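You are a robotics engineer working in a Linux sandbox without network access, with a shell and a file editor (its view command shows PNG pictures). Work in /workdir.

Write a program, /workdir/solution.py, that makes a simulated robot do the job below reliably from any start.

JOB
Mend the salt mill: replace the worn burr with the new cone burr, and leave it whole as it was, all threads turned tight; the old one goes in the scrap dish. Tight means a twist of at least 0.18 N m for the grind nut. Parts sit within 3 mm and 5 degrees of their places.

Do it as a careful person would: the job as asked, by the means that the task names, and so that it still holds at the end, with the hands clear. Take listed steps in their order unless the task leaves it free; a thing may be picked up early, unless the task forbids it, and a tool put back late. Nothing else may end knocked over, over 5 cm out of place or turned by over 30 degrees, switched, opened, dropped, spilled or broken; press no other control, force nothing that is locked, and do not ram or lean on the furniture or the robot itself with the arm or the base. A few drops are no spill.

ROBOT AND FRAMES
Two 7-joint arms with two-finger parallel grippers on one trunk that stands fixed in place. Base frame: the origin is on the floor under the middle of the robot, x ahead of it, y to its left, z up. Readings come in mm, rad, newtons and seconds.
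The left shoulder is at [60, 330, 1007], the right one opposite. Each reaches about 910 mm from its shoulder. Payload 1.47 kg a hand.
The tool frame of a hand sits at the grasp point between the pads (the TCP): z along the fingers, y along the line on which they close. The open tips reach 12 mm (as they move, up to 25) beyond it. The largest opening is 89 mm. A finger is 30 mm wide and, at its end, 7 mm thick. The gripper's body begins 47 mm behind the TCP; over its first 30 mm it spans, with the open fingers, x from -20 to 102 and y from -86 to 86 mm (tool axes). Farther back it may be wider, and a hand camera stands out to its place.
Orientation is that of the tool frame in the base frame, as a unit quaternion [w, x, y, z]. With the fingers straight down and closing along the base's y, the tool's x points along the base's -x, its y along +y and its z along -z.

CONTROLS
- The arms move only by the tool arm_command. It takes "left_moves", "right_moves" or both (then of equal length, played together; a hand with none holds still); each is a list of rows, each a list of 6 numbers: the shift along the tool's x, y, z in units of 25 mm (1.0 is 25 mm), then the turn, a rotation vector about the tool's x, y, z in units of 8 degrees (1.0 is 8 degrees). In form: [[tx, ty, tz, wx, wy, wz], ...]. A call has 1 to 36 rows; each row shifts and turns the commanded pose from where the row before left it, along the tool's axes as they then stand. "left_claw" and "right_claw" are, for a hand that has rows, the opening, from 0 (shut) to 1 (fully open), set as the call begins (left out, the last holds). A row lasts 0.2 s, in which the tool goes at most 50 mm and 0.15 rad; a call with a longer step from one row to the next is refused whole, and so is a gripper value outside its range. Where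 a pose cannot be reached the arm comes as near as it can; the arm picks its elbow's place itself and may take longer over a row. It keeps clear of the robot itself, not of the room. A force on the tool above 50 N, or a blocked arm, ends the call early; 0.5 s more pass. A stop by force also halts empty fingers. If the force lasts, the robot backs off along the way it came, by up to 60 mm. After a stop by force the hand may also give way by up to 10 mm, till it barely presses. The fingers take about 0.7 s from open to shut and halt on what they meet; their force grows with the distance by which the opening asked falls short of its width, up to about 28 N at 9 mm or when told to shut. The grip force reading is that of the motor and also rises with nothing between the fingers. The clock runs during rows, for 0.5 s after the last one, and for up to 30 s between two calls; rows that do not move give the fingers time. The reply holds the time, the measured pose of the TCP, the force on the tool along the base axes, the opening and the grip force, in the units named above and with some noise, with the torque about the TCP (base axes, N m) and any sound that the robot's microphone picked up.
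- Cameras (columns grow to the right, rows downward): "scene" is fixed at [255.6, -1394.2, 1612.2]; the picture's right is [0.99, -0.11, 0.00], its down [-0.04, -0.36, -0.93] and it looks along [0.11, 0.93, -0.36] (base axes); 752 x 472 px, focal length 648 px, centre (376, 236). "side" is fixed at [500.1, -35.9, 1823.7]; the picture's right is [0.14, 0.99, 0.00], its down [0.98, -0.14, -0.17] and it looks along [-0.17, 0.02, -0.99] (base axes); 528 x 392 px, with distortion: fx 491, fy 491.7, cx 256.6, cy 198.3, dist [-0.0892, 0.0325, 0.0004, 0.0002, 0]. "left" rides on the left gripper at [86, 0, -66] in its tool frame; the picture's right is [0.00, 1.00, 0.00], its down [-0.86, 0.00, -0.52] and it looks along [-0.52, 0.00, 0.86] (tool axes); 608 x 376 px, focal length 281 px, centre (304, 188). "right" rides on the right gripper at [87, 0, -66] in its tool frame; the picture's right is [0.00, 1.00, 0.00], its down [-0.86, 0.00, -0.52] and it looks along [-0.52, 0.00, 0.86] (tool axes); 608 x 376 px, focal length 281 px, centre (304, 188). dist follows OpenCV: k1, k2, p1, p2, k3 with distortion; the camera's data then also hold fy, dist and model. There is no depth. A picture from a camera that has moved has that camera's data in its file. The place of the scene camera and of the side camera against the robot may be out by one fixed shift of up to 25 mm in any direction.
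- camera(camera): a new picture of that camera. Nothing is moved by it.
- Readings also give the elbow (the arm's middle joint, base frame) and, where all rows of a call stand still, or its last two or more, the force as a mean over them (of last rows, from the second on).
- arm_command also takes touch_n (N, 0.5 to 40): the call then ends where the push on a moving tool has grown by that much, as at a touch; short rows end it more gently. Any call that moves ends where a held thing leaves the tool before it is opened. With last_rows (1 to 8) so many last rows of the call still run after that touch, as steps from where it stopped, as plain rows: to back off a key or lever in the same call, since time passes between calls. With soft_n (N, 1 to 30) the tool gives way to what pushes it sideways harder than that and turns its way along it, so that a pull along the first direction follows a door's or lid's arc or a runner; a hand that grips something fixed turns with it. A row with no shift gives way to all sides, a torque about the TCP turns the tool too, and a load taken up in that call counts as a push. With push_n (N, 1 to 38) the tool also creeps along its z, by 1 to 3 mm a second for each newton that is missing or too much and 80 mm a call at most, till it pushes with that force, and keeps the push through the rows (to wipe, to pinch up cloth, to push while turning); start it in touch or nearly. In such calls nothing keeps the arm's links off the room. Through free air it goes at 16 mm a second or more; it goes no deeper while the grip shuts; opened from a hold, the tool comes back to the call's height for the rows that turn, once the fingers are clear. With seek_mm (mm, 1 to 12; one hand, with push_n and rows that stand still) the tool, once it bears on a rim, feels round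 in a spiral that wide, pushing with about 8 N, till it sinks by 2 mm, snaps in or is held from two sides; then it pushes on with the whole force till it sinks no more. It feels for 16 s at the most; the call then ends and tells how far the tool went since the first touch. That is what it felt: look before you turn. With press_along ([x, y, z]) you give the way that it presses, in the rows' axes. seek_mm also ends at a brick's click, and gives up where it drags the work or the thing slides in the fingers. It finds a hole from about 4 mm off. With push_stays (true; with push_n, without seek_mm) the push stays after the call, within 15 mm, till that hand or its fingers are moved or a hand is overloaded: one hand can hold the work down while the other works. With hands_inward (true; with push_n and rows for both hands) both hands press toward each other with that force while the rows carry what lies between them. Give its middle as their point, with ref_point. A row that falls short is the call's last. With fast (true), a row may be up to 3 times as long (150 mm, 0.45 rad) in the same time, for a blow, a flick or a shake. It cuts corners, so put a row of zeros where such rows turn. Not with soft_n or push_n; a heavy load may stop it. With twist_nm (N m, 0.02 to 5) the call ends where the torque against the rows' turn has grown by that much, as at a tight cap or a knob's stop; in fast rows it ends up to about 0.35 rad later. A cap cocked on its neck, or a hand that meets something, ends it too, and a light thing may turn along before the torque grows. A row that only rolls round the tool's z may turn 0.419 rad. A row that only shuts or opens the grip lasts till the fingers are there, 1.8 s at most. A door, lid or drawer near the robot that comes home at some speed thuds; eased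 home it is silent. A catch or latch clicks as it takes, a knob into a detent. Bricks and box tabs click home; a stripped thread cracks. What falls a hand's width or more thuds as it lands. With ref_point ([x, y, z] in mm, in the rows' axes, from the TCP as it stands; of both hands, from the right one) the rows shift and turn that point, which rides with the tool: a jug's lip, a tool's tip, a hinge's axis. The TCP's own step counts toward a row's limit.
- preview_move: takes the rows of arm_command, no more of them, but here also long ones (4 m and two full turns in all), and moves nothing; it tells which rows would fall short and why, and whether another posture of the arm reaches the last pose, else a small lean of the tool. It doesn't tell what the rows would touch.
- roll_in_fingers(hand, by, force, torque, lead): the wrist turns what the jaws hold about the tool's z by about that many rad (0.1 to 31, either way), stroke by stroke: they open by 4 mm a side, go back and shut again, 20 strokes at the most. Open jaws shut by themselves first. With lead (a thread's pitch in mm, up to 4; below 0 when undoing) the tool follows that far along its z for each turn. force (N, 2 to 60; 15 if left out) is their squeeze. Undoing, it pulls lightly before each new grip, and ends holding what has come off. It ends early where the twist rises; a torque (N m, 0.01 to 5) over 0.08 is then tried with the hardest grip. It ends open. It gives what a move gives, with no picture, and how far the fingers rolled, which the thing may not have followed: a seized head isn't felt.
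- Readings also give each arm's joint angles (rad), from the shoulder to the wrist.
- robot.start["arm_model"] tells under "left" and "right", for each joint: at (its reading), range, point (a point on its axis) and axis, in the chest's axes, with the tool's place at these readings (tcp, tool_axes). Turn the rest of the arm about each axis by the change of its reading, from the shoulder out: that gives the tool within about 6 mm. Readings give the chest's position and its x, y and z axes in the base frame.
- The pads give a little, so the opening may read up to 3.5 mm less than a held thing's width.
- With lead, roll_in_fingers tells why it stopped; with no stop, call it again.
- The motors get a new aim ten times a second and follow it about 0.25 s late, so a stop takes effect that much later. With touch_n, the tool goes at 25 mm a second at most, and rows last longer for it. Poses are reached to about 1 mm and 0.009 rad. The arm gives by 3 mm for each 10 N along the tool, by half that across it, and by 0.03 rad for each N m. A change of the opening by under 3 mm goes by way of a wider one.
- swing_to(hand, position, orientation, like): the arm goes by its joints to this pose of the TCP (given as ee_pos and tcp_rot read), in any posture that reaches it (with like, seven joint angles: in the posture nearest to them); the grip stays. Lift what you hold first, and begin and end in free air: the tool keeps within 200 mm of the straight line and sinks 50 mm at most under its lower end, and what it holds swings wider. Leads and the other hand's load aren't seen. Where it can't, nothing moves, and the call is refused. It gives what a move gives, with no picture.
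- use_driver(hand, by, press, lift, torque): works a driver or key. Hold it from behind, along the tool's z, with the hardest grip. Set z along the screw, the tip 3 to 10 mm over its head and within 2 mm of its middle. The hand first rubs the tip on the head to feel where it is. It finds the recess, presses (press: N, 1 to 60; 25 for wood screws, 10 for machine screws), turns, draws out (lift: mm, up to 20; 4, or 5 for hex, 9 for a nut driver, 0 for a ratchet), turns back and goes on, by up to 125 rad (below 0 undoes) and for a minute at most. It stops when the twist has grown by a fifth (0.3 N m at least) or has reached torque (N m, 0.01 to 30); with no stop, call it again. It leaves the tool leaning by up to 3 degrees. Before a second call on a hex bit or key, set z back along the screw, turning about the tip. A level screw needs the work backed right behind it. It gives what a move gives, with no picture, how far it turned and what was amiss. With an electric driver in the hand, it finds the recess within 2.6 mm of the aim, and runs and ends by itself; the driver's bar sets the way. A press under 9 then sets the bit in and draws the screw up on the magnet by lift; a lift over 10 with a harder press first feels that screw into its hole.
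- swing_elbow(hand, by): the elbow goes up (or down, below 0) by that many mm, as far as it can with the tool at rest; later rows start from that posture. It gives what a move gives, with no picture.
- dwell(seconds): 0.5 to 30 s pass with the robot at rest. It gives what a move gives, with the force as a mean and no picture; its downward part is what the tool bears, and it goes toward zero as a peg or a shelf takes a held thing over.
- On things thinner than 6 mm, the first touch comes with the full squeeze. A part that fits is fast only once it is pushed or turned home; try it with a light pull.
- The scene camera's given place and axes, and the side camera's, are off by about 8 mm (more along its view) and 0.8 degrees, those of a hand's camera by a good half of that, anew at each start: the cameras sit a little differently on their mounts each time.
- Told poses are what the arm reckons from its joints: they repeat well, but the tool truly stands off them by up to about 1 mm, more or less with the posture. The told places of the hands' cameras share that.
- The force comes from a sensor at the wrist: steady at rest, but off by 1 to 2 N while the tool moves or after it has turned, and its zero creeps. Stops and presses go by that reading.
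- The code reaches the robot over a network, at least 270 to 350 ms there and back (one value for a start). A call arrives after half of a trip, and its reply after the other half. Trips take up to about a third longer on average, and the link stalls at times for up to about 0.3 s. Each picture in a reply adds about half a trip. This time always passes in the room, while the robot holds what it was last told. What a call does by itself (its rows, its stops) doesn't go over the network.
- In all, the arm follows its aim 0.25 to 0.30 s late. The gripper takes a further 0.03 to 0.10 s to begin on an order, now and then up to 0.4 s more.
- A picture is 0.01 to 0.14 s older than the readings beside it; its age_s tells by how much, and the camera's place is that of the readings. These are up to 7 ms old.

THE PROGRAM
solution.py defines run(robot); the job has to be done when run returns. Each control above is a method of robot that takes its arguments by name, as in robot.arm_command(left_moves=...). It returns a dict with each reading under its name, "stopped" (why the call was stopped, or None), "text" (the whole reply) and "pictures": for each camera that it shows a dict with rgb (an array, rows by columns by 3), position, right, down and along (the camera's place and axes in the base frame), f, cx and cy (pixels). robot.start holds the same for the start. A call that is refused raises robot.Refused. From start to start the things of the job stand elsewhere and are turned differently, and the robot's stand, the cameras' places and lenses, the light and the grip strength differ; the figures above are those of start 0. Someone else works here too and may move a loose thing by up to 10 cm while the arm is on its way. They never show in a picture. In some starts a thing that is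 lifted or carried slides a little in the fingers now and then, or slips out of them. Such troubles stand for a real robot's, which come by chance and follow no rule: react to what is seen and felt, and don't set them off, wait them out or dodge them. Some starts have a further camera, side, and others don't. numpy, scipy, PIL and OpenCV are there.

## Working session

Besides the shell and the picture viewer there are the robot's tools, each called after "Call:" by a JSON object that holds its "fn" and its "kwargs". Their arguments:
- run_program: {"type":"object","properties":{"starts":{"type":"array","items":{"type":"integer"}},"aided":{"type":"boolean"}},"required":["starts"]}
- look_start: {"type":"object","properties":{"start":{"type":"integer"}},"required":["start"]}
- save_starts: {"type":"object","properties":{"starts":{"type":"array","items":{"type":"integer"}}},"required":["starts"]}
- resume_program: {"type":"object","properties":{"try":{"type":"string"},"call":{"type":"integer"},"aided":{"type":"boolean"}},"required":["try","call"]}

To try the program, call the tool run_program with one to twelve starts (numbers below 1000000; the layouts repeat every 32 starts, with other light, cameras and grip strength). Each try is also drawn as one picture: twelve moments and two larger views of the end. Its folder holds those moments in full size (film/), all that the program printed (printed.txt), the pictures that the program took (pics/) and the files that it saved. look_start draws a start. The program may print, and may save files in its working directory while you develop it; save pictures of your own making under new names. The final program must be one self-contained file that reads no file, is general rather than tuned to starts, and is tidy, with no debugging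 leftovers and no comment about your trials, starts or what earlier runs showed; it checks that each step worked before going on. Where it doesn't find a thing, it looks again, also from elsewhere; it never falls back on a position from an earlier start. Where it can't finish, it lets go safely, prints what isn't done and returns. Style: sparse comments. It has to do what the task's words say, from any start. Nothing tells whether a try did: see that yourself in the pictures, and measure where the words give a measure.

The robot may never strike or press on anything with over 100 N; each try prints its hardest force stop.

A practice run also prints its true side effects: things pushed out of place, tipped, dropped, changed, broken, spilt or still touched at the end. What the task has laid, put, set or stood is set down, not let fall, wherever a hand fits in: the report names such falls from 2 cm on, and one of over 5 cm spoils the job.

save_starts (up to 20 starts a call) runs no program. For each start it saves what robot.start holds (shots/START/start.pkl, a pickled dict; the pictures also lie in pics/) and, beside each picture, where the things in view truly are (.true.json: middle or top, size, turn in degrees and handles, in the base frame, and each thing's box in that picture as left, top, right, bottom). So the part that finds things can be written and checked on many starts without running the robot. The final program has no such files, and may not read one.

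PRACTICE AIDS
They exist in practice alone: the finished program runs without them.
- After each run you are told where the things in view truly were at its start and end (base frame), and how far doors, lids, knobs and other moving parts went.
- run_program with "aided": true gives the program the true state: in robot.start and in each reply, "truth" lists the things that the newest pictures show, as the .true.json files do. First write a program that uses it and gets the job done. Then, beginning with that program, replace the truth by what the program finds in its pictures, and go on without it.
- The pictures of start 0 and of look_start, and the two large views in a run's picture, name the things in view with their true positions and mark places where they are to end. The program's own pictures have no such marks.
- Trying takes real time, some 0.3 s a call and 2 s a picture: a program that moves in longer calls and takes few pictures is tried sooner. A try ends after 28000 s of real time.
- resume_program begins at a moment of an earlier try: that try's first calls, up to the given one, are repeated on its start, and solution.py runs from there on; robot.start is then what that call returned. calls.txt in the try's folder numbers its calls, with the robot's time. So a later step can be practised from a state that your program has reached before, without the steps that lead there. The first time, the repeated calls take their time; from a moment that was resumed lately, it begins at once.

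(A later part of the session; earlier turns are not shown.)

Call:
{"fn": "run_program", "kwargs": {"starts": [83,85,57,60,62,63,66,69,72,75,77,81], "aided": true}}

```text
start 83: the program ran to its end; ended at 1400 s after 769 calls; force stops 0; side effects: sm nut on the floor; picture: runs/045_start83/film.png
truly, at the start (base frame, mm): salt mill middle [576.0, -21.0, 962.0], turned -98.0 degrees; cone burr middle [693.0, 72.0, 903.0], turned 6.0 degrees; mill cap middle [576.0, -21.0, 1020.0], turned -98.0 degrees; scrap top [581.0, 148.0, 894.0], turned -177.0 degrees; scrap dish middle [581.0, 148.0, 900.0], turned -177.0 degrees
truly, at the end (base frame, mm): salt mill middle [576.0, -21.0, 962.0], turned -98.0 degrees; cone burr middle [588.0, -105.0, 903.0], turned 131.0 degrees; mill cap middle [635.0, -84.0, 917.0], turned -39.0 degrees; worn burr middle [576.0, -21.0, 1008.0], turned -98.0 degrees; scrap top [581.0, 148.0, 894.0], turned -177.0 degrees; scrap dish middle [581.0, 148.0, 900.0], turned -177.0 degrees
truly, parts that move: kitchen scale tare button slides from 0 (shut) to 2 (open) mm: -0 at the start, -0 to -0 on the way, -0 at the end; kettle switch turns from 0 (shut) to 14 (open) degrees: 0 at the start, 0 to 0 on the way, 0 at the end; kettle lid turns from 0 (shut) to 82 (open) degrees: -0 at the start, -0 to -0 on the way, -0 at the end; cutlery drawer slides from 0 (shut) to 420 (open) mm: 0 at the start, 0 to 0 on the way, 0 at the end; cloth drawer slides from 0 (shut) to 420 (open) mm: 0 at the start, 0 to 0 on the way, 0 at the end; store cupboard door turns from 0 (shut) to 100 (open) degrees: 0 at the start, 0 to 0 on the way, 0 at the end
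n0:68s FAIL grind nut 'the grind nut was not found on the counter' at 582 true None (None, None) c0:69s n0:93s FAIL cap 'the cap cannot be reached' at 938 true [633. -81. 918.] (90, -39.0) FAIL new burr 'the new burr could not be picked up' at 1397 true [ 588. -105.  903.] (0, 131.0)

start 85: the program ran to its end; ended at 1514 s after 813 calls; force stops 0; side effects: sm cap was dropped, not set down; picture: runs/045_start85/film.png
truly, at the start (base frame, mm): salt mill middle [494.0, -196.0, 962.0], turned -64.0 degrees; cone burr middle [601.0, -184.0, 903.0], turned 58.0 degrees; mill cap middle [494.0, -196.0, 1020.0], turned -64.0 degrees; scrap top [556.0, -36.0, 894.0], turned 10.0 degrees; scrap dish middle [556.0, -36.0, 900.0], turned 10.0 degrees
truly, at the end (base frame, mm): salt mill middle [494.0, -196.0, 962.0], turned -64.0 degrees; cone burr middle [510.0, -320.0, 903.0], turned 31.0 degrees; grind nut middle [472.0, -384.0, 897.0], turned 129.0 degrees; mill cap middle [531.0, -420.0, 915.0], turned 90.0 degrees; worn burr middle [494.0, -196.0, 1008.0], turned -64.0 degrees; scrap top [556.0, -36.0, 894.0], turned 10.0 degrees; kitchen scale tare button middle [704.0, -345.0, 909.0], slid to -0.0 (shut 0.0, open 2.0); cereal bowl middle [740.0, -480.0, 921.0], turned -90.0 degrees; scrap dish middle [556.0, -36.0, 900.0], turned 10.0 degrees
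truly, parts that move: kettle switch turns from 0 (shut) to 14 (open) degrees: 0 at the start, 0 to 0 on the way, 0 at the end; kettle lid turns from 0 (shut) to 82 (open) degrees: -0 at the start, -0 to -0 on the way, -0 at the end; kitchen scale tare button slides from 0 (shut) to 2 (open) mm: -0 at the start, -0 to -0 on the way, -0 at the end; cutlery drawer slides from 0 (shut) to 420 (open) mm: 0 at the start, 0 to 0 on the way, 0 at the end; cloth drawer slides from 0 (shut) to 420 (open) mm: 0 at the start, 0 to 0 on the way, 0 at the end; store cupboard door turns from 0 (shut) to 100 (open) degrees: 0 at the start, 0 to 0 on the way, 0 at the end
n0:88s g0:87s c0:85s n0:75s g0:89s c0:76s n0:72s FAIL grind nut 'the grind nut could not be picked up' at 1319 true [ 472. -384.  897.] (180, 129.0) c90:153s

start 57: the program ran to its end; ended at 1141 s after 583 calls; force stops 0; side effects: sm cap on the floor; picture: runs/045_start57/film.png
truly, at the start (base frame, mm): salt mill middle [521.0, -122.0, 962.0], turned -41.0 degrees; cone burr middle [514.0, 19.0, 903.0], turned -148.0 degrees; mill cap middle [521.0, -122.0, 1020.0], turned -41.0 degrees; scrap top [532.0, 121.0, 894.0], turned 89.0 degrees; scrap dish middle [532.0, 121.0, 900.0], turned 89.0 degrees; teaspoon middle [670.0, 100.0, 897.0], turned -90.0 degrees
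truly, at the end (base frame, mm): salt mill middle [522.0, -121.0, 962.0], turned -41.0 degrees; cone burr middle [531.0, -261.0, 903.0], turned -127.0 degrees; mill cap middle [303.0, 852.0, 28.0], turned 119.0 degrees; worn burr middle [522.0, -121.0, 1008.0], turned -41.0 degrees; scrap top [532.0, 121.0, 894.0], turned 89.0 degrees; scrap dish middle [532.0, 121.0, 900.0], turned 89.0 degrees; cereal bowl middle [740.0, -330.0, 921.0], turned -90.0 degrees; kitchen scale tare button middle [704.0, -195.0, 909.0], slid to -0.0 (shut 0.0, open 2.0)
truly, parts that move: kettle switch turns from 0 (shut) to 14 (open) degrees: 0 at the start, 0 to 0 on the way, 0 at the end; kettle lid turns from 0 (shut) to 82 (open) degrees: -0 at the start, -0 to -0 on the way, -0 at the end; kitchen scale tare button slides from 0 (shut) to 2 (open) mm: -0 at the start, -0 to -0 on the way, -0 at the end; cutlery drawer slides from 0 (shut) to 420 (open) mm: 0 at the start, 0 to 0 on the way, 0 at the end; cloth drawer slides from 0 (shut) to 420 (open) mm: 0 at the start, 0 to 0 on the way, 0 at the end; store cupboard door turns from 0 (shut) to 100 (open) degrees: 0 at the start, 0 to 0 on the way, 0 at the end
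n0:74s FAIL grind nut 'the grind nut was not found on the counter' at 616 true [ 532. -161.  904.] (90, 45.0) FAIL cap 'the cap was not found on the counter' at 873 true [303. 852.  28.] (90, 119.0) n0:113s n0:85s

start 60: the program ran to its end; ended at 1479 s after 794 calls; force stops 0; side effects: sm cap was dropped, not set down; picture: runs/045_start60/film.png
truly, at the start (base frame, mm): salt mill middle [564.0, -56.0, 962.0], turned -72.0 degrees; cone burr middle [645.0, 7.0, 903.0], turned -2.0 degrees; mill cap middle [564.0, -56.0, 1020.0], turned -72.0 degrees; scrap top [541.0, 98.0, 894.0], turned 171.0 degrees; scrap dish middle [541.0, 98.0, 900.0], turned 171.0 degrees; teaspoon middle [670.0, 150.0, 897.0], turned -90.0 degrees
truly, at the end (base frame, mm): salt mill middle [564.0, -56.0, 962.0], turned -72.0 degrees; cone burr middle [551.0, -320.0, 903.0], turned -157.0 degrees; mill cap middle [786.0, -53.0, 933.0], turned 177.0 degrees; worn burr middle [564.0, -56.0, 1008.0], turned -72.0 degrees; scrap top [541.0, 98.0, 894.0], turned 171.0 degrees; cereal bowl middle [740.0, -280.0, 921.0], turned -90.0 degrees; scrap dish middle [541.0, 98.0, 900.0], turned 171.0 degrees; kitchen scale tare button middle [704.0, -145.0, 909.0], slid to -0.0 (shut 0.0, open 2.0)
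truly, parts that move: kettle switch turns from 0 (shut) to 14 (open) degrees: 0 at the start, 0 to 0 on the way, 0 at the end; kettle lid turns from 0 (shut) to 82 (open) degrees: -0 at the start, -0 to -0 on the way, -0 at the end; kitchen scale tare button slides from 0 (shut) to 2 (open) mm: -0 at the start, -0 to -0 on the way, -0 at the end; cutlery drawer slides from 0 (shut) to 420 (open) mm: 0 at the start, 0 to 0 on the way, 0 at the end; cloth drawer slides from 0 (shut) to 420 (open) mm: 0 at the start, 0 to 0 on the way, 0 at the end
n73:171s FAIL grind nut 'the grind nut was not found on the counter' at 718 true None (None, None) c180:176s n0:77s c0:109s n0:70s FAIL cap 'the cap was not found on the counter' at 1475 true [786. -53. 933.] (180, 177.0)

start 62: the program ran to its end; ended at 1496 s after 824 calls; force stops 0; side effects: sm nut on the floor; sm cap was dropped, not set down; picture: runs/045_start62/film.png
truly, at the start (base frame, mm): salt mill middle [572.0, -107.0, 962.0], turned -131.0 degrees; cone burr middle [629.0, -4.0, 903.0], turned -25.0 degrees; mill cap middle [572.0, -107.0, 1020.0], turned -131.0 degrees; scrap top [638.0, 117.0, 894.0], turned -5.0 degrees
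truly, at the end (base frame, mm): salt mill middle [572.0, -107.0, 962.0], turned -131.0 degrees; cone burr middle [611.0, -360.0, 903.0], turned -78.0 degrees; mill cap middle [631.0, -260.0, 915.0], turned -153.0 degrees; worn burr middle [572.0, -107.0, 1008.0], turned -131.0 degrees; scrap top [638.0, 117.0, 894.0], turned -5.0 degrees
truly, parts that move: kitchen scale tare button slides from 0 (shut) to 2 (open) mm: -0 at the start, -0 to -0 on the way, -0 at the end; kettle switch turns from 0 (shut) to 14 (open) degrees: 0 at the start, 0 to 0 on the way, 0 at the end; kettle lid turns from 0 (shut) to 82 (open) degrees: -0 at the start, -0 to -0 on the way, -0 at the end; cutlery drawer slides from 0 (shut) to 420 (open) mm: 0 at the start, 0 to 0 on the way, 0 at the end; store cupboard door turns from 0 (shut) to 100 (open) degrees: 0 at the start, 0 to 0 on the way, 0 at the end; cloth drawer slides from 0 (shut) to 420 (open) mm: 0 at the start, 0 to 0 on the way, 0 at the end
n0:114s g180:169s c0:82s n0:72s FAIL grind nut 'the grind nut was not found on the counter' at 1104 true None (None, None) c0:128s n0:81s c0:75s

start 63: the program ran to its end; ended at 945 s after 485 calls; force stops 0; side effects: sm cap was dropped, not set down; picture: runs/045_start63/film.png
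truly, at the start (base frame, mm): salt mill middle [520.0, -169.0, 962.0], turned -97.0 degrees; cone burr middle [662.0, -201.0, 903.0], turned -93.0 degrees; mill cap middle [520.0, -169.0, 1020.0], turned -97.0 degrees; scrap top [600.0, 15.0, 894.0], turned 46.0 degrees
truly, at the end (base frame, mm): salt mill middle [520.0, -169.0, 962.0], turned -97.0 degrees; cone burr middle [685.0, -191.0, 905.0], turned 109.0 degrees; grind nut middle [664.0, -464.0, 897.0], turned -61.0 degrees; mill cap middle [589.0, -339.0, 915.0], turned -58.0 degrees; worn burr middle [520.0, -169.0, 1008.0], turned -97.0 degrees; scrap top [600.0, 15.0, 894.0], turned 46.0 degrees; kitchen scale tare button middle [754.0, -295.0, 909.0], slid to -0.0 (shut 0.0, open 2.0)
truly, parts that move: kettle switch turns from 0 (shut) to 14 (open) degrees: 0 at the start, 0 to 0 on the way, 0 at the end; kitchen scale tare button slides from 0 (shut) to 2 (open) mm: -0 at the start, -0 to -0 on the way, -0 at the end; kettle lid turns from 0 (shut) to 82 (open) degrees: -0 at the start, -0 to -0 on the way, -0 at the end; cutlery drawer slides from 0 (shut) to 420 (open) mm: 0 at the start, 0 to 0 on the way, 0 at the end; cloth drawer slides from 0 (shut) to 420 (open) mm: 0 at the start, 0 to 0 on the way, 0 at the end
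FAIL new burr 'the new burr cannot be reached' at 400 true [ 685. -191.  905.] (90, 109.0) FAIL grind nut 'the grind nut cannot be reached' at 471 true [ 664. -464.  897.] (0, -61.0) c0:76s c90:197s c0:88s

start 66: the program ran to its end; ended at 1271 s after 699 calls; force stops 0; side effects: sm cap on the floor; picture: runs/045_start66/film.png
truly, at the start (base frame, mm): salt mill middle [579.0, -196.0, 962.0], turned -102.0 degrees; cone burr middle [632.0, -56.0, 903.0], turned 151.0 degrees; mill cap middle [579.0, -196.0, 1020.0], turned -102.0 degrees; scrap top [589.0, 56.0, 894.0], turned -76.0 degrees; scrap dish middle [589.0, 56.0, 900.0], turned -76.0 degrees
truly, at the end (base frame, mm): salt mill middle [579.0, -196.0, 962.0], turned -102.0 degrees; cone burr middle [575.0, -280.0, 903.0], turned 9.0 degrees; grind nut middle [531.0, -208.0, 897.0], turned 114.0 degrees; mill cap middle [445.0, -1041.0, 25.0], turned -39.0 degrees; worn burr middle [579.0, -196.0, 1008.0], turned -102.0 degrees; scrap top [589.0, 56.0, 894.0], turned -76.0 degrees
truly, parts that move: kettle switch turns from 0 (shut) to 14 (open) degrees: 0 at the start, 0 to 0 on the way, 0 at the end; kitchen scale tare button slides from 0 (shut) to 2 (open) mm: -0 at the start, -0 to -0 on the way, -0 at the end; cutlery drawer slides from 0 (shut) to 420 (open) mm: 0 at the start, 0 to 0 on the way, 0 at the end; cloth drawer slides from 0 (shut) to 420 (open) mm: 0 at the start, 0 to 0 on the way, 0 at the end; store cupboard door turns from 0 (shut) to 100 (open) degrees: 0 at the start, 0 to 0 on the way, 0 at the end
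n0:76s FAIL grind nut 'the grind nut cannot be reached' at 472 true [ 530. -208.  897.] (0, 114.0) FAIL cap 'the cap was not found on the counter' at 645 true [  445. -1041.    25.] (180, -39.0) n0:219s FAIL new burr 'the new burr could not be picked up' at 1267 true [ 575. -280.  903.] (0, 9.0)

start 69: the program ran to its end; ended at 1766 s after 979 calls; force stops 0; side effects: sm cap on the floor; picture: runs/045_start69/film.png
truly, at the start (base frame, mm): salt mill middle [645.0, -245.0, 962.0], turned -29.0 degrees; cone burr middle [635.0, -148.0, 903.0], turned 179.0 degrees; mill cap middle [645.0, -245.0, 1020.0], turned -29.0 degrees; scrap top [616.0, 30.0, 894.0], turned -91.0 degrees; scrap dish middle [616.0, 30.0, 900.0], turned -91.0 degrees
truly, at the end (base frame, mm): salt mill middle [644.0, -245.0, 962.0], turned -28.0 degrees; cone burr middle [652.0, -401.0, 903.0], turned 113.0 degrees; grind nut middle [611.0, -481.0, 897.0], turned 89.0 degrees; mill cap middle [-1649.0, -1622.0, 28.0], turned -158.0 degrees; worn burr middle [645.0, -245.0, 1008.0], turned -28.0 degrees; scrap top [616.0, 30.0, 894.0], turned -91.0 degrees
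truly, parts that move: kitchen scale tare button slides from 0 (shut) to 2 (open) mm: -0 at the start, -0 to -0 on the way, -0 at the end; kettle switch turns from 0 (shut) to 14 (open) degrees: 0 at the start, 0 to 0 on the way, 0 at the end; kettle lid turns from 0 (shut) to 82 (open) degrees: -0 at the start, -0 to -0 on the way, -0 at the end; cutlery drawer slides from 0 (shut) to 420 (open) mm: 0 at the start, 0 to 0 on the way, 0 at the end; cloth drawer slides from 0 (shut) to 420 (open) mm: 0 at the start, 0 to 0 on the way, 0 at the end; store cupboard door turns from 0 (shut) to 100 (open) degrees: 0 at the start, 0 to 0 on the way, 0 at the end
n0:82s g0:254s FAIL cap 'the cap was not found on the counter' at 900 true [-1649. -1622.    28.] (90, -158.0) n73:194s g180:271s n0:121s g180:143s

start 72: the program ran to its end; ended at 1586 s after 870 calls; force stops 0; side effects: none; picture: runs/045_start72/film.png
truly, at the start (base frame, mm): salt mill middle [555.0, -135.0, 962.0], turned -43.0 degrees; cone burr middle [639.0, -191.0, 903.0], turned 140.0 degrees; mill cap middle [555.0, -135.0, 1020.0], turned -43.0 degrees; scrap top [591.0, 43.0, 894.0], turned 110.0 degrees; scrap dish middle [591.0, 43.0, 900.0], turned 110.0 degrees
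truly, at the end (base frame, mm): salt mill middle [555.0, -129.0, 962.0], turned -42.0 degrees; cone burr middle [590.0, -479.0, 903.0], turned 13.0 degrees; grind nut middle [570.0, -401.0, 897.0], turned 22.0 degrees; mill cap middle [589.0, -275.0, 915.0], turned -40.0 degrees; worn burr middle [555.0, -129.0, 1008.0], turned -43.0 degrees; scrap top [591.0, 43.0, 894.0], turned 110.0 degrees; kitchen scale tare button middle [754.0, -295.0, 909.0], slid to -0.0 (shut 0.0, open 2.0)
truly, parts that move: kettle switch turns from 0 (shut) to 14 (open) degrees: 0 at the start, 0 to 0 on the way, 0 at the end; kitchen scale tare button slides from 0 (shut) to 2 (open) mm: -0 at the start, -0 to -0 on the way, -0 at the end; kettle lid turns from 0 (shut) to 82 (open) degrees: -0 at the start, -0 to -0 on the way, -0 at the end; cutlery drawer slides from 0 (shut) to 420 (open) mm: 0 at the start, 0 to 0 on the way, 0 at the end; cloth drawer slides from 0 (shut) to 420 (open) mm: 0 at the start, 0 to 0 on the way, 0 at the end; store cupboard door turns from 0 (shut) to 100 (open) degrees: 0 at the start, 0 to 0 on the way, 0 at the end
n0:110s g180:236s FAIL cap '' at 731 true [ 590. -299.  915.] (0, -39.0) n0:132s g0:85s n180:321s g0:168s

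start 75: the program ran to its end; ended at 1489 s after 802 calls; force stops 0; side effects: sm cap was dropped, not set down; picture: runs/045_start75/film.png
truly, at the start (base frame, mm): salt mill middle [582.0, -149.0, 962.0], turned -70.0 degrees; cone burr middle [692.0, -158.0, 903.0], turned -179.0 degrees; mill cap middle [582.0, -149.0, 1020.0], turned -70.0 degrees; scrap top [608.0, -30.0, 894.0], turned -65.0 degrees; scrap dish middle [608.0, -30.0, 900.0], turned -65.0 degrees
truly, at the end (base frame, mm): salt mill middle [581.0, -149.0, 962.0], turned -70.0 degrees; cone burr middle [803.0, -238.0, 921.0], turned 7.0 degrees; grind nut middle [611.0, -400.0, 897.0], turned -28.0 degrees; mill cap middle [630.0, -301.0, 915.0], turned 72.0 degrees; worn burr middle [582.0, -149.0, 1008.0], turned -70.0 degrees; scrap top [608.0, -30.0, 894.0], turned -65.0 degrees
truly, parts that move: kitchen scale tare button slides from 0 (shut) to 2 (open) mm: -0 at the start, -0 to -0 on the way, -0 at the end; kettle switch turns from 0 (shut) to 14 (open) degrees: 0 at the start, 0 to 0 on the way, 0 at the end; kettle lid turns from 0 (shut) to 82 (open) degrees: -0 at the start, -0 to -0 on the way, -0 at the end; cutlery drawer slides from 0 (shut) to 420 (open) mm: 0 at the start, 0 to 0 on the way, 0 at the end; cloth drawer slides from 0 (shut) to 420 (open) mm: 0 at the start, 0 to 0 on the way, 0 at the end; store cupboard door turns from 0 (shut) to 100 (open) degrees: 0 at the start, 0 to 0 on the way, 0 at the end
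FAIL new burr 'the new burr was not found on the counter' at 484 true [ 803. -238.  921.] (0, 7.0) g0:73s c0:133s g0:94s c180:258s g0:96s c0:118s

start 77: the program ran to its end; ended at 2039 s after 1141 calls; force stops 0; side effects: none; picture: runs/045_start77/film.png
truly, at the start (base frame, mm): salt mill middle [599.0, -155.0, 962.0], turned -107.0 degrees; cone burr middle [564.0, -52.0, 903.0], turned 138.0 degrees; mill cap middle [599.0, -155.0, 1020.0], turned -107.0 degrees; scrap top [631.0, 46.0, 894.0], turned -82.0 degrees
truly, at the end (base frame, mm): salt mill middle [599.0, -155.0, 962.0], turned -108.0 degrees; cone burr middle [651.0, -440.0, 903.0], turned 47.0 degrees; grind nut middle [571.0, -420.0, 897.0], turned 56.0 degrees; mill cap middle [591.0, -342.0, 915.0], turned -108.0 degrees; worn burr middle [599.0, -155.0, 1008.0], turned -107.0 degrees; scrap top [631.0, 46.0, 894.0], turned -82.0 degrees
truly, parts that move: kettle switch turns from 0 (shut) to 14 (open) degrees: 0 at the start, 0 to 0 on the way, 0 at the end; kitchen scale tare button slides from 0 (shut) to 2 (open) mm: -0 at the start, -0 to -0 on the way, -0 at the end; kettle lid turns from 0 (shut) to 82 (open) degrees: -0 at the start, -0 to -0 on the way, -0 at the end; cutlery drawer slides from 0 (shut) to 420 (open) mm: 0 at the start, 0 to 0 on the way, 0 at the end; cloth drawer slides from 0 (shut) to 420 (open) mm: 0 at the start, 0 to 0 on the way, 0 at the end; store cupboard door turns from 0 (shut) to 100 (open) degrees: 0 at the start, 0 to 0 on the way, 0 at the end
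n0:89s g0:76s c90:179s n0:122s g90:536s c0:80s n0:69s g180:334s

start 81: the program ran to its end; ended at 1711 s after 904 calls; force stops 0; side effects: none; picture: runs/045_start81/film.png
truly, at the start (base frame, mm): salt mill middle [609.0, -82.0, 962.0], turned -136.0 degrees; cone burr middle [681.0, -208.0, 903.0], turned -97.0 degrees; mill cap middle [609.0, -82.0, 1020.0], turned -136.0 degrees; scrap top [558.0, 94.0, 894.0], turned -128.0 degrees; scrap dish middle [558.0, 94.0, 900.0], turned -128.0 degrees
truly, at the end (base frame, mm): salt mill middle [609.0, -82.0, 962.0], turned -135.0 degrees; cone burr middle [570.0, -421.0, 903.0], turned -149.0 degrees; grind nut middle [611.0, -341.0, 897.0], turned 89.0 degrees; mill cap middle [590.0, -240.0, 915.0], turned 116.0 degrees; worn burr middle [609.0, -82.0, 1008.0], turned -135.0 degrees; scrap top [558.0, 94.0, 894.0], turned -128.0 degrees; scrap dish middle [558.0, 94.0, 900.0], turned -128.0 degrees
truly, parts that move: kettle switch turns from 0 (shut) to 14 (open) degrees: 0 at the start, 0 to 0 on the way, 0 at the end; kitchen scale tare button slides from 0 (shut) to 2 (open) mm: -0 at the start, -0 to -0 on the way, -0 at the end; kettle lid turns from 0 (shut) to 82 (open) degrees: -0 at the start, -0 to -0 on the way, -0 at the end; cutlery drawer slides from 0 (shut) to 420 (open) mm: 0 at the start, 0 to 0 on the way, 0 at the end; cloth drawer slides from 0 (shut) to 420 (open) mm: 0 at the start, 0 to 0 on the way, 0 at the end
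n73:186s g0:124s c90:198s n0:76s g0:99s c180:258s n0:107s
```

```bash
cd /workdir && ls && wc -l main.py && cat droptest.py && cat dev.py
```

```text
aided1.py
aided2.py
b1.py
b2.py
cams.py
data.py
dev.py
droptest.py
e1.py
e10.py
e11.py
e2.py
e3.py
e4.py
e5.py
e6.py
e7.py
e8.py
e9.py
ed.py
kin.py
lib0.py
main.py
main_v1.py
main_v2.py
main_v3.py
main_v4.py
main_v5.py
mk.py
montage.py
mounts.pkl
pics
pose.py
runs
shots
sm.sh
solution.py
start0
t1.py
t10.py
t11.py
t12.py
t13.py
t14.py
t15.py
t16.py
t17.py
t18.py
t19.py
t2.py
t20.py
t21.py
t22.py
t23.py
t24.py
t25.py
t26.py
t27.py
t28.py
t3.py
t30.py
t31.py
t32.py
t33.py
t34.py
t35.py
t36.py
t37.py
t4.py
t5.py
t6.py
t7.py
t8.py
t9.py
tl.py
truth.py
ul.py
v
vis0.py
vis1.py
vis2.py
1322 main.py

def run(robot):
    job = Job(_Robot(robot)); h = job.hand
    rng = np.random.default_rng(int(abs(robot.start['left_ee_pos'][0] * 10)))
    job.do(job.survey); job.do(job.remove_cap); job.do(job.remove_nut)
    res = []
    def trial(part):
        job.fetch(part)
        home = h.pos
        job.travel(at(home, job.cruise), WORK_YAW)
        way = (home - at(job.mill))[:2]; far = np.linalg.norm(way)
        d = rng.choice([part.radius + 22, part.radius + 45, 0.6 * far + 30, far])
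        h.go(at(job.mill + way / far * (d + 25), job.cruise))
        _say('DROP', part.name, round(d), 'call', job.robot.n)
        t0 = job.readings['time']
        try:
            h.go(at(job.mill + way / far * (d - 10), job.cruise), width=2 * part.radius + 4, step=10)
        except Dropped:
            job.recover()
        _say('LIES', part.name, _top(part), _tilt(part))
        tilt = _tilt(part)[0]
        job.do(lambda: (job.fetch(part), job.park(part)))
        res.append(f"{part.name[0]}{tilt}:{job.readings['time'] - t0:.0f}s" + ('' if _tilt(part)[0] < 5 else ' BAD'))
    parts = [NEW, NUT, CAP]
    for k in range(3):
        for part in list(parts):
            if job.readings['time'] > 1700: break
            try:
                trial(part)
            except (Stuck, Dropped, robot.Refused) as e:
                _T.pop(_NAMES[part], None)
                if h.load: h.load = None; h.grip(80)
                job.travel(at((400, -350), 280), -100)
                job.robot.camera(camera='scene'); job.look()
                res.append(f"FAIL {part.name} '{e}' at {job.readings['time']:.0f} true {_top(part)} {_tilt(part)}")
                _say(res[-1]); parts.remove(part); job.loose.pop(part, None)
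    print(' '.join(res))
    job.withdraw()


# ---- practice logger ----
import json as _json, functools as _ft, traceback as _tb
_T, _LOG, _OUT = {}, [], open('dev.txt', 'w')
_NAMES = {CAP: 'mill cap', NUT: 'grind nut', WORN: 'worn burr', NEW: 'cone burr'}
_J = [None]
np.set_printoptions(precision=1, suppress=True, linewidth=200)

def _say(*a):
    print(f"[{_J[0].readings['time']:.0f}]" if _J[0] else '', *a, file=_OUT, flush=True)

def _top(part):
    o = _T.get(_NAMES[part])
    return None if o is None else np.array(o['centre'], float)

class _Robot:
    def __init__(s, r):
        s._r, s.start, s.Refused, s.rel, s.n = r, r.start, r.Refused, None, 0
        s.note(r.start)
    def note(s, r):
        t = r.get('truth') or []
        j = _J[0]
        for o in (t.get('things', []) if isinstance(t, dict) else t):
            old = _T.get(o['name']); _T[o['name']] = o
            if 'centre' not in o or not j: continue
            if j.hand.load and o['name'] == _NAMES[j.hand.load] and 'right_ee_pos' in r:
                ax = Rotation.from_quat(np.roll(r['right_tcp_rot'], -1)).as_matrix()
                rel = ax.T @ (np.array(o['centre']) - r['right_ee_pos'])
                if s.rel is not None and s.rel[0] == o['name'] and np.abs(rel - s.rel[1]).max() > 2.2:
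                    _say('SLID', o['name'], s.rel[1], rel, 'tilt', o['tilt'], 'tcp', r['right_ee_pos']); s.rel = None
                if s.rel is None or s.rel[0] != o['name']: s.rel = (o['name'], rel)
            elif old and np.linalg.norm(np.array(o['centre'][:2]) - old['centre'][:2]) > 4 and o['name'] in (*_NAMES.values(), 'salt mill', 'scrap dish'):
                _say('MOVED', o['name'], old['centre'], o['centre'], 'tilt', o['tilt'])
        if j and not j.hand.load: s.rel = None
        if r.get('heard'): _say('heard', r['heard'])
        st = r.get('stopped')
        if st and 'changed by' not in st and 'torque grew' not in st: _say('STOP', st[:160])
        return r
    def __getattr__(s, k):
        def f(**kw):
            s.n += 1
            try: return s.note(getattr(s._r, k)(**kw))
            except s.Refused as e:
                _say('REFUSED', k, str(e)[:200]); raise
        return f

def _wrap(cls, name, after=None, before=None):
    fn = getattr(cls, name)
    @_ft.wraps(fn)
    def w(self, *a, **k):
        if before: before(self, *a)
        r = fn(self, *a, **k)
        if after: after(self, r, *a)
        return r
    setattr(cls, name, w)

def _err(xy, name):
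    return (np.array(xy[:2]) - _T[name]['centre'][:2]) if name in _T else np.array(xy[:2])

def _look(j, v):
    st = [f.name for f in _tb.extract_stack() if f.name not in ('w', '_look', 'do', 'run', '<lambda>', '_run')][-3:]
    _LOG.append(dict(tag='/'.join(st), cam='right', call=j.robot.n, time=j.readings['time'], pos=j.readings['right_ee_pos'], rot=j.readings['right_tcp_rot'], width=j.readings['right_grip_width'],
                     held=j.hand.load and j.hand.load.name, mount=list(j.mount), mill=None if j.mill is None else list(j.mill), truth={n: o for n, o in _T.items() if n in (*_NAMES.values(), 'salt mill', 'scrap dish')}))
    _json.dump(_LOG, open('log.json', 'w'))

def _inhand(j):
    t = _top(j.hand.load)
    return (j.hand.load.name, 'in_hand', j.in_hand.middle, j.in_hand.axis, 'true', None if t is None else j.hand.axes.T @ (t - j.hand.pos), _tilt(j.hand.load))
def _tilt(p): return _T.get(_NAMES[p], {}).get('tilt'), _T.get(_NAMES[p], {}).get('yaw')
def _pose(p, r): return (p.name, None, 'true', _top(p), _tilt(p)) if r is None else (p.name, r.middle, r.axis, 'err', _err(r.middle, _NAMES[p]), _tilt(p))

_wrap(Job, '__init__', lambda j, r, *a: _J.__setitem__(0, j))
_wrap(Job, 'look', _look)
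_wrap(Job, 'calibrate', lambda j, r, *a: _say('calib', r, j.mount[:3], np.degrees(j.mount[3:]), _err(j.mill, 'salt mill')))
_wrap(Job, 'survey', lambda j, r: _say('survey dish', _err(j.dish, 'scrap dish'), 'burr', _err(j.loose[NEW].middle, 'cone burr'), 'clutter', len(j.clutter)))
_wrap(Job, 'centre_on_mill', lambda j, r: _say('  mill', _err(j.mill, 'salt mill'), 'tilt', _T.get('salt mill', {}).get('tilt')))
_wrap(Job, 'hold_mill', lambda j, r: _say('held', j.holder.read('grip_width'), round(j.holder.yaw), j.holder.read('contact_force')))
_wrap(Job, 'height_on_mill', lambda j, r, p: _say('  height', p.name, r, None if _top(p) is None else _top(p)[2] - 890 + p.height / 2))
_wrap(Job, 'examine', lambda j, r, p, xy, *a: _say('  examine', np.array(xy[:2]), *_pose(p, r)))
_wrap(Job, 'shows_other_end', lambda j, r, p, v, q: r and _say('  OTHER END', *_pose(p, q)))
_rec = recognise
def recognise(views, part, xy, half, axes):
    r = _rec(views, part, xy, half, axes)
    if len(axes) > 2: _say('    recognise', round(views[0].eye[2] - 890), round(r[1], 2), *_pose(part, r[0]))
    return r
_wrap(Arm, 'square_elbow', lambda a, r: _say('  elbow', a.read('joint angles')))
_wrap(Job, 'close_on', lambda j, r, p, *a: r or _say('  NOT TAKEN', j.hand.read('grip_width'), j.hand.pos))
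_wrap(Job, 'turn_over', lambda j, r, p, t: _say('TURNED', *_pose(p, j.loose[p]), 'call', j.robot.n))
_wrap(Job, 'best_grasp', lambda j, r, p, *a: _say('  angles', p.name, np.array(r)))
_wrap(Job, 'pick', lambda j, r, p, *a: _say('picked', *_inhand(j)))
_wrap(Job, 'check_grip', lambda j, r: _say('  grip', *_inhand(j)))
_wrap(Job, 'park', lambda j, r, p: _say('parked', p.name, *_pose(p, j.loose[p])))
_wrap(Job, 'let_go', before=lambda j, p: j.hand.load and _say('  let go', p.name, round(j.underside(), 1), j.hand.read('contact_force')))
_wrap(Job, 'locate_dish', lambda j, r: _say('  dish', _err(j.dish, 'scrap dish')))
_wrap(Job, 'twist_home', lambda j, r: _say('twist', round(r, 2), round(j.hand.yaw), _T.get('grind nut', {}).get('centre')))
_wrap(Job, 'stroke', lambda j, r, t, s, **k: r['stopped'] and _say('  stroke stop', round(t, 1), round(j.hand.yaw), j.hand.read('ft_torque')))
_wrap(Job, 'recover', lambda j, r: _say('RECOVER', [p.name for p in j.stack], {p.name: v.middle for p, v in j.loose.items()}))
_wrap(Job, 'do', before=lambda j, s: _say('STEP', s.__name__, 'call', j.robot.n))
_wrap(Arm, 'comes_loose', lambda a, r, *x: _say('  loose', r, round(_J[0].undone, 1)))
_wrap(Arm, 'push', lambda a, r, f, *x: a.load and _say('  push', f, 'from', _B[0], 'to', round(_J[0].underside(), 1), a.read('contact_force'), 'true off', None if _top(a.load) is None or 'salt mill' not in _T else a.axes[:2, :2].T @ _err(_top(a.load), 'salt mill')),
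      before=lambda a, *x: a.load and _B.__setitem__(0, round(_J[0].underside(), 1)))
_B = [0]
def _go(a, r, *x):
    if not r['stopped'] and np.linalg.norm(a.pos - a.goal) > 4: _say('  short', a.side, a.goal, a.pos, round(a.yaw), round(a.pitch), a.read('joint angles'))
_wrap(Arm, 'go', _go)
_run = run
def run(robot):
    _run(_Robot(robot))
    _say('END', {n: (_T[n]['centre'], _T[n]['yaw'], _T[n]['tilt']) for n in ('salt mill', 'mill cap', 'worn burr') if n in _T})
```

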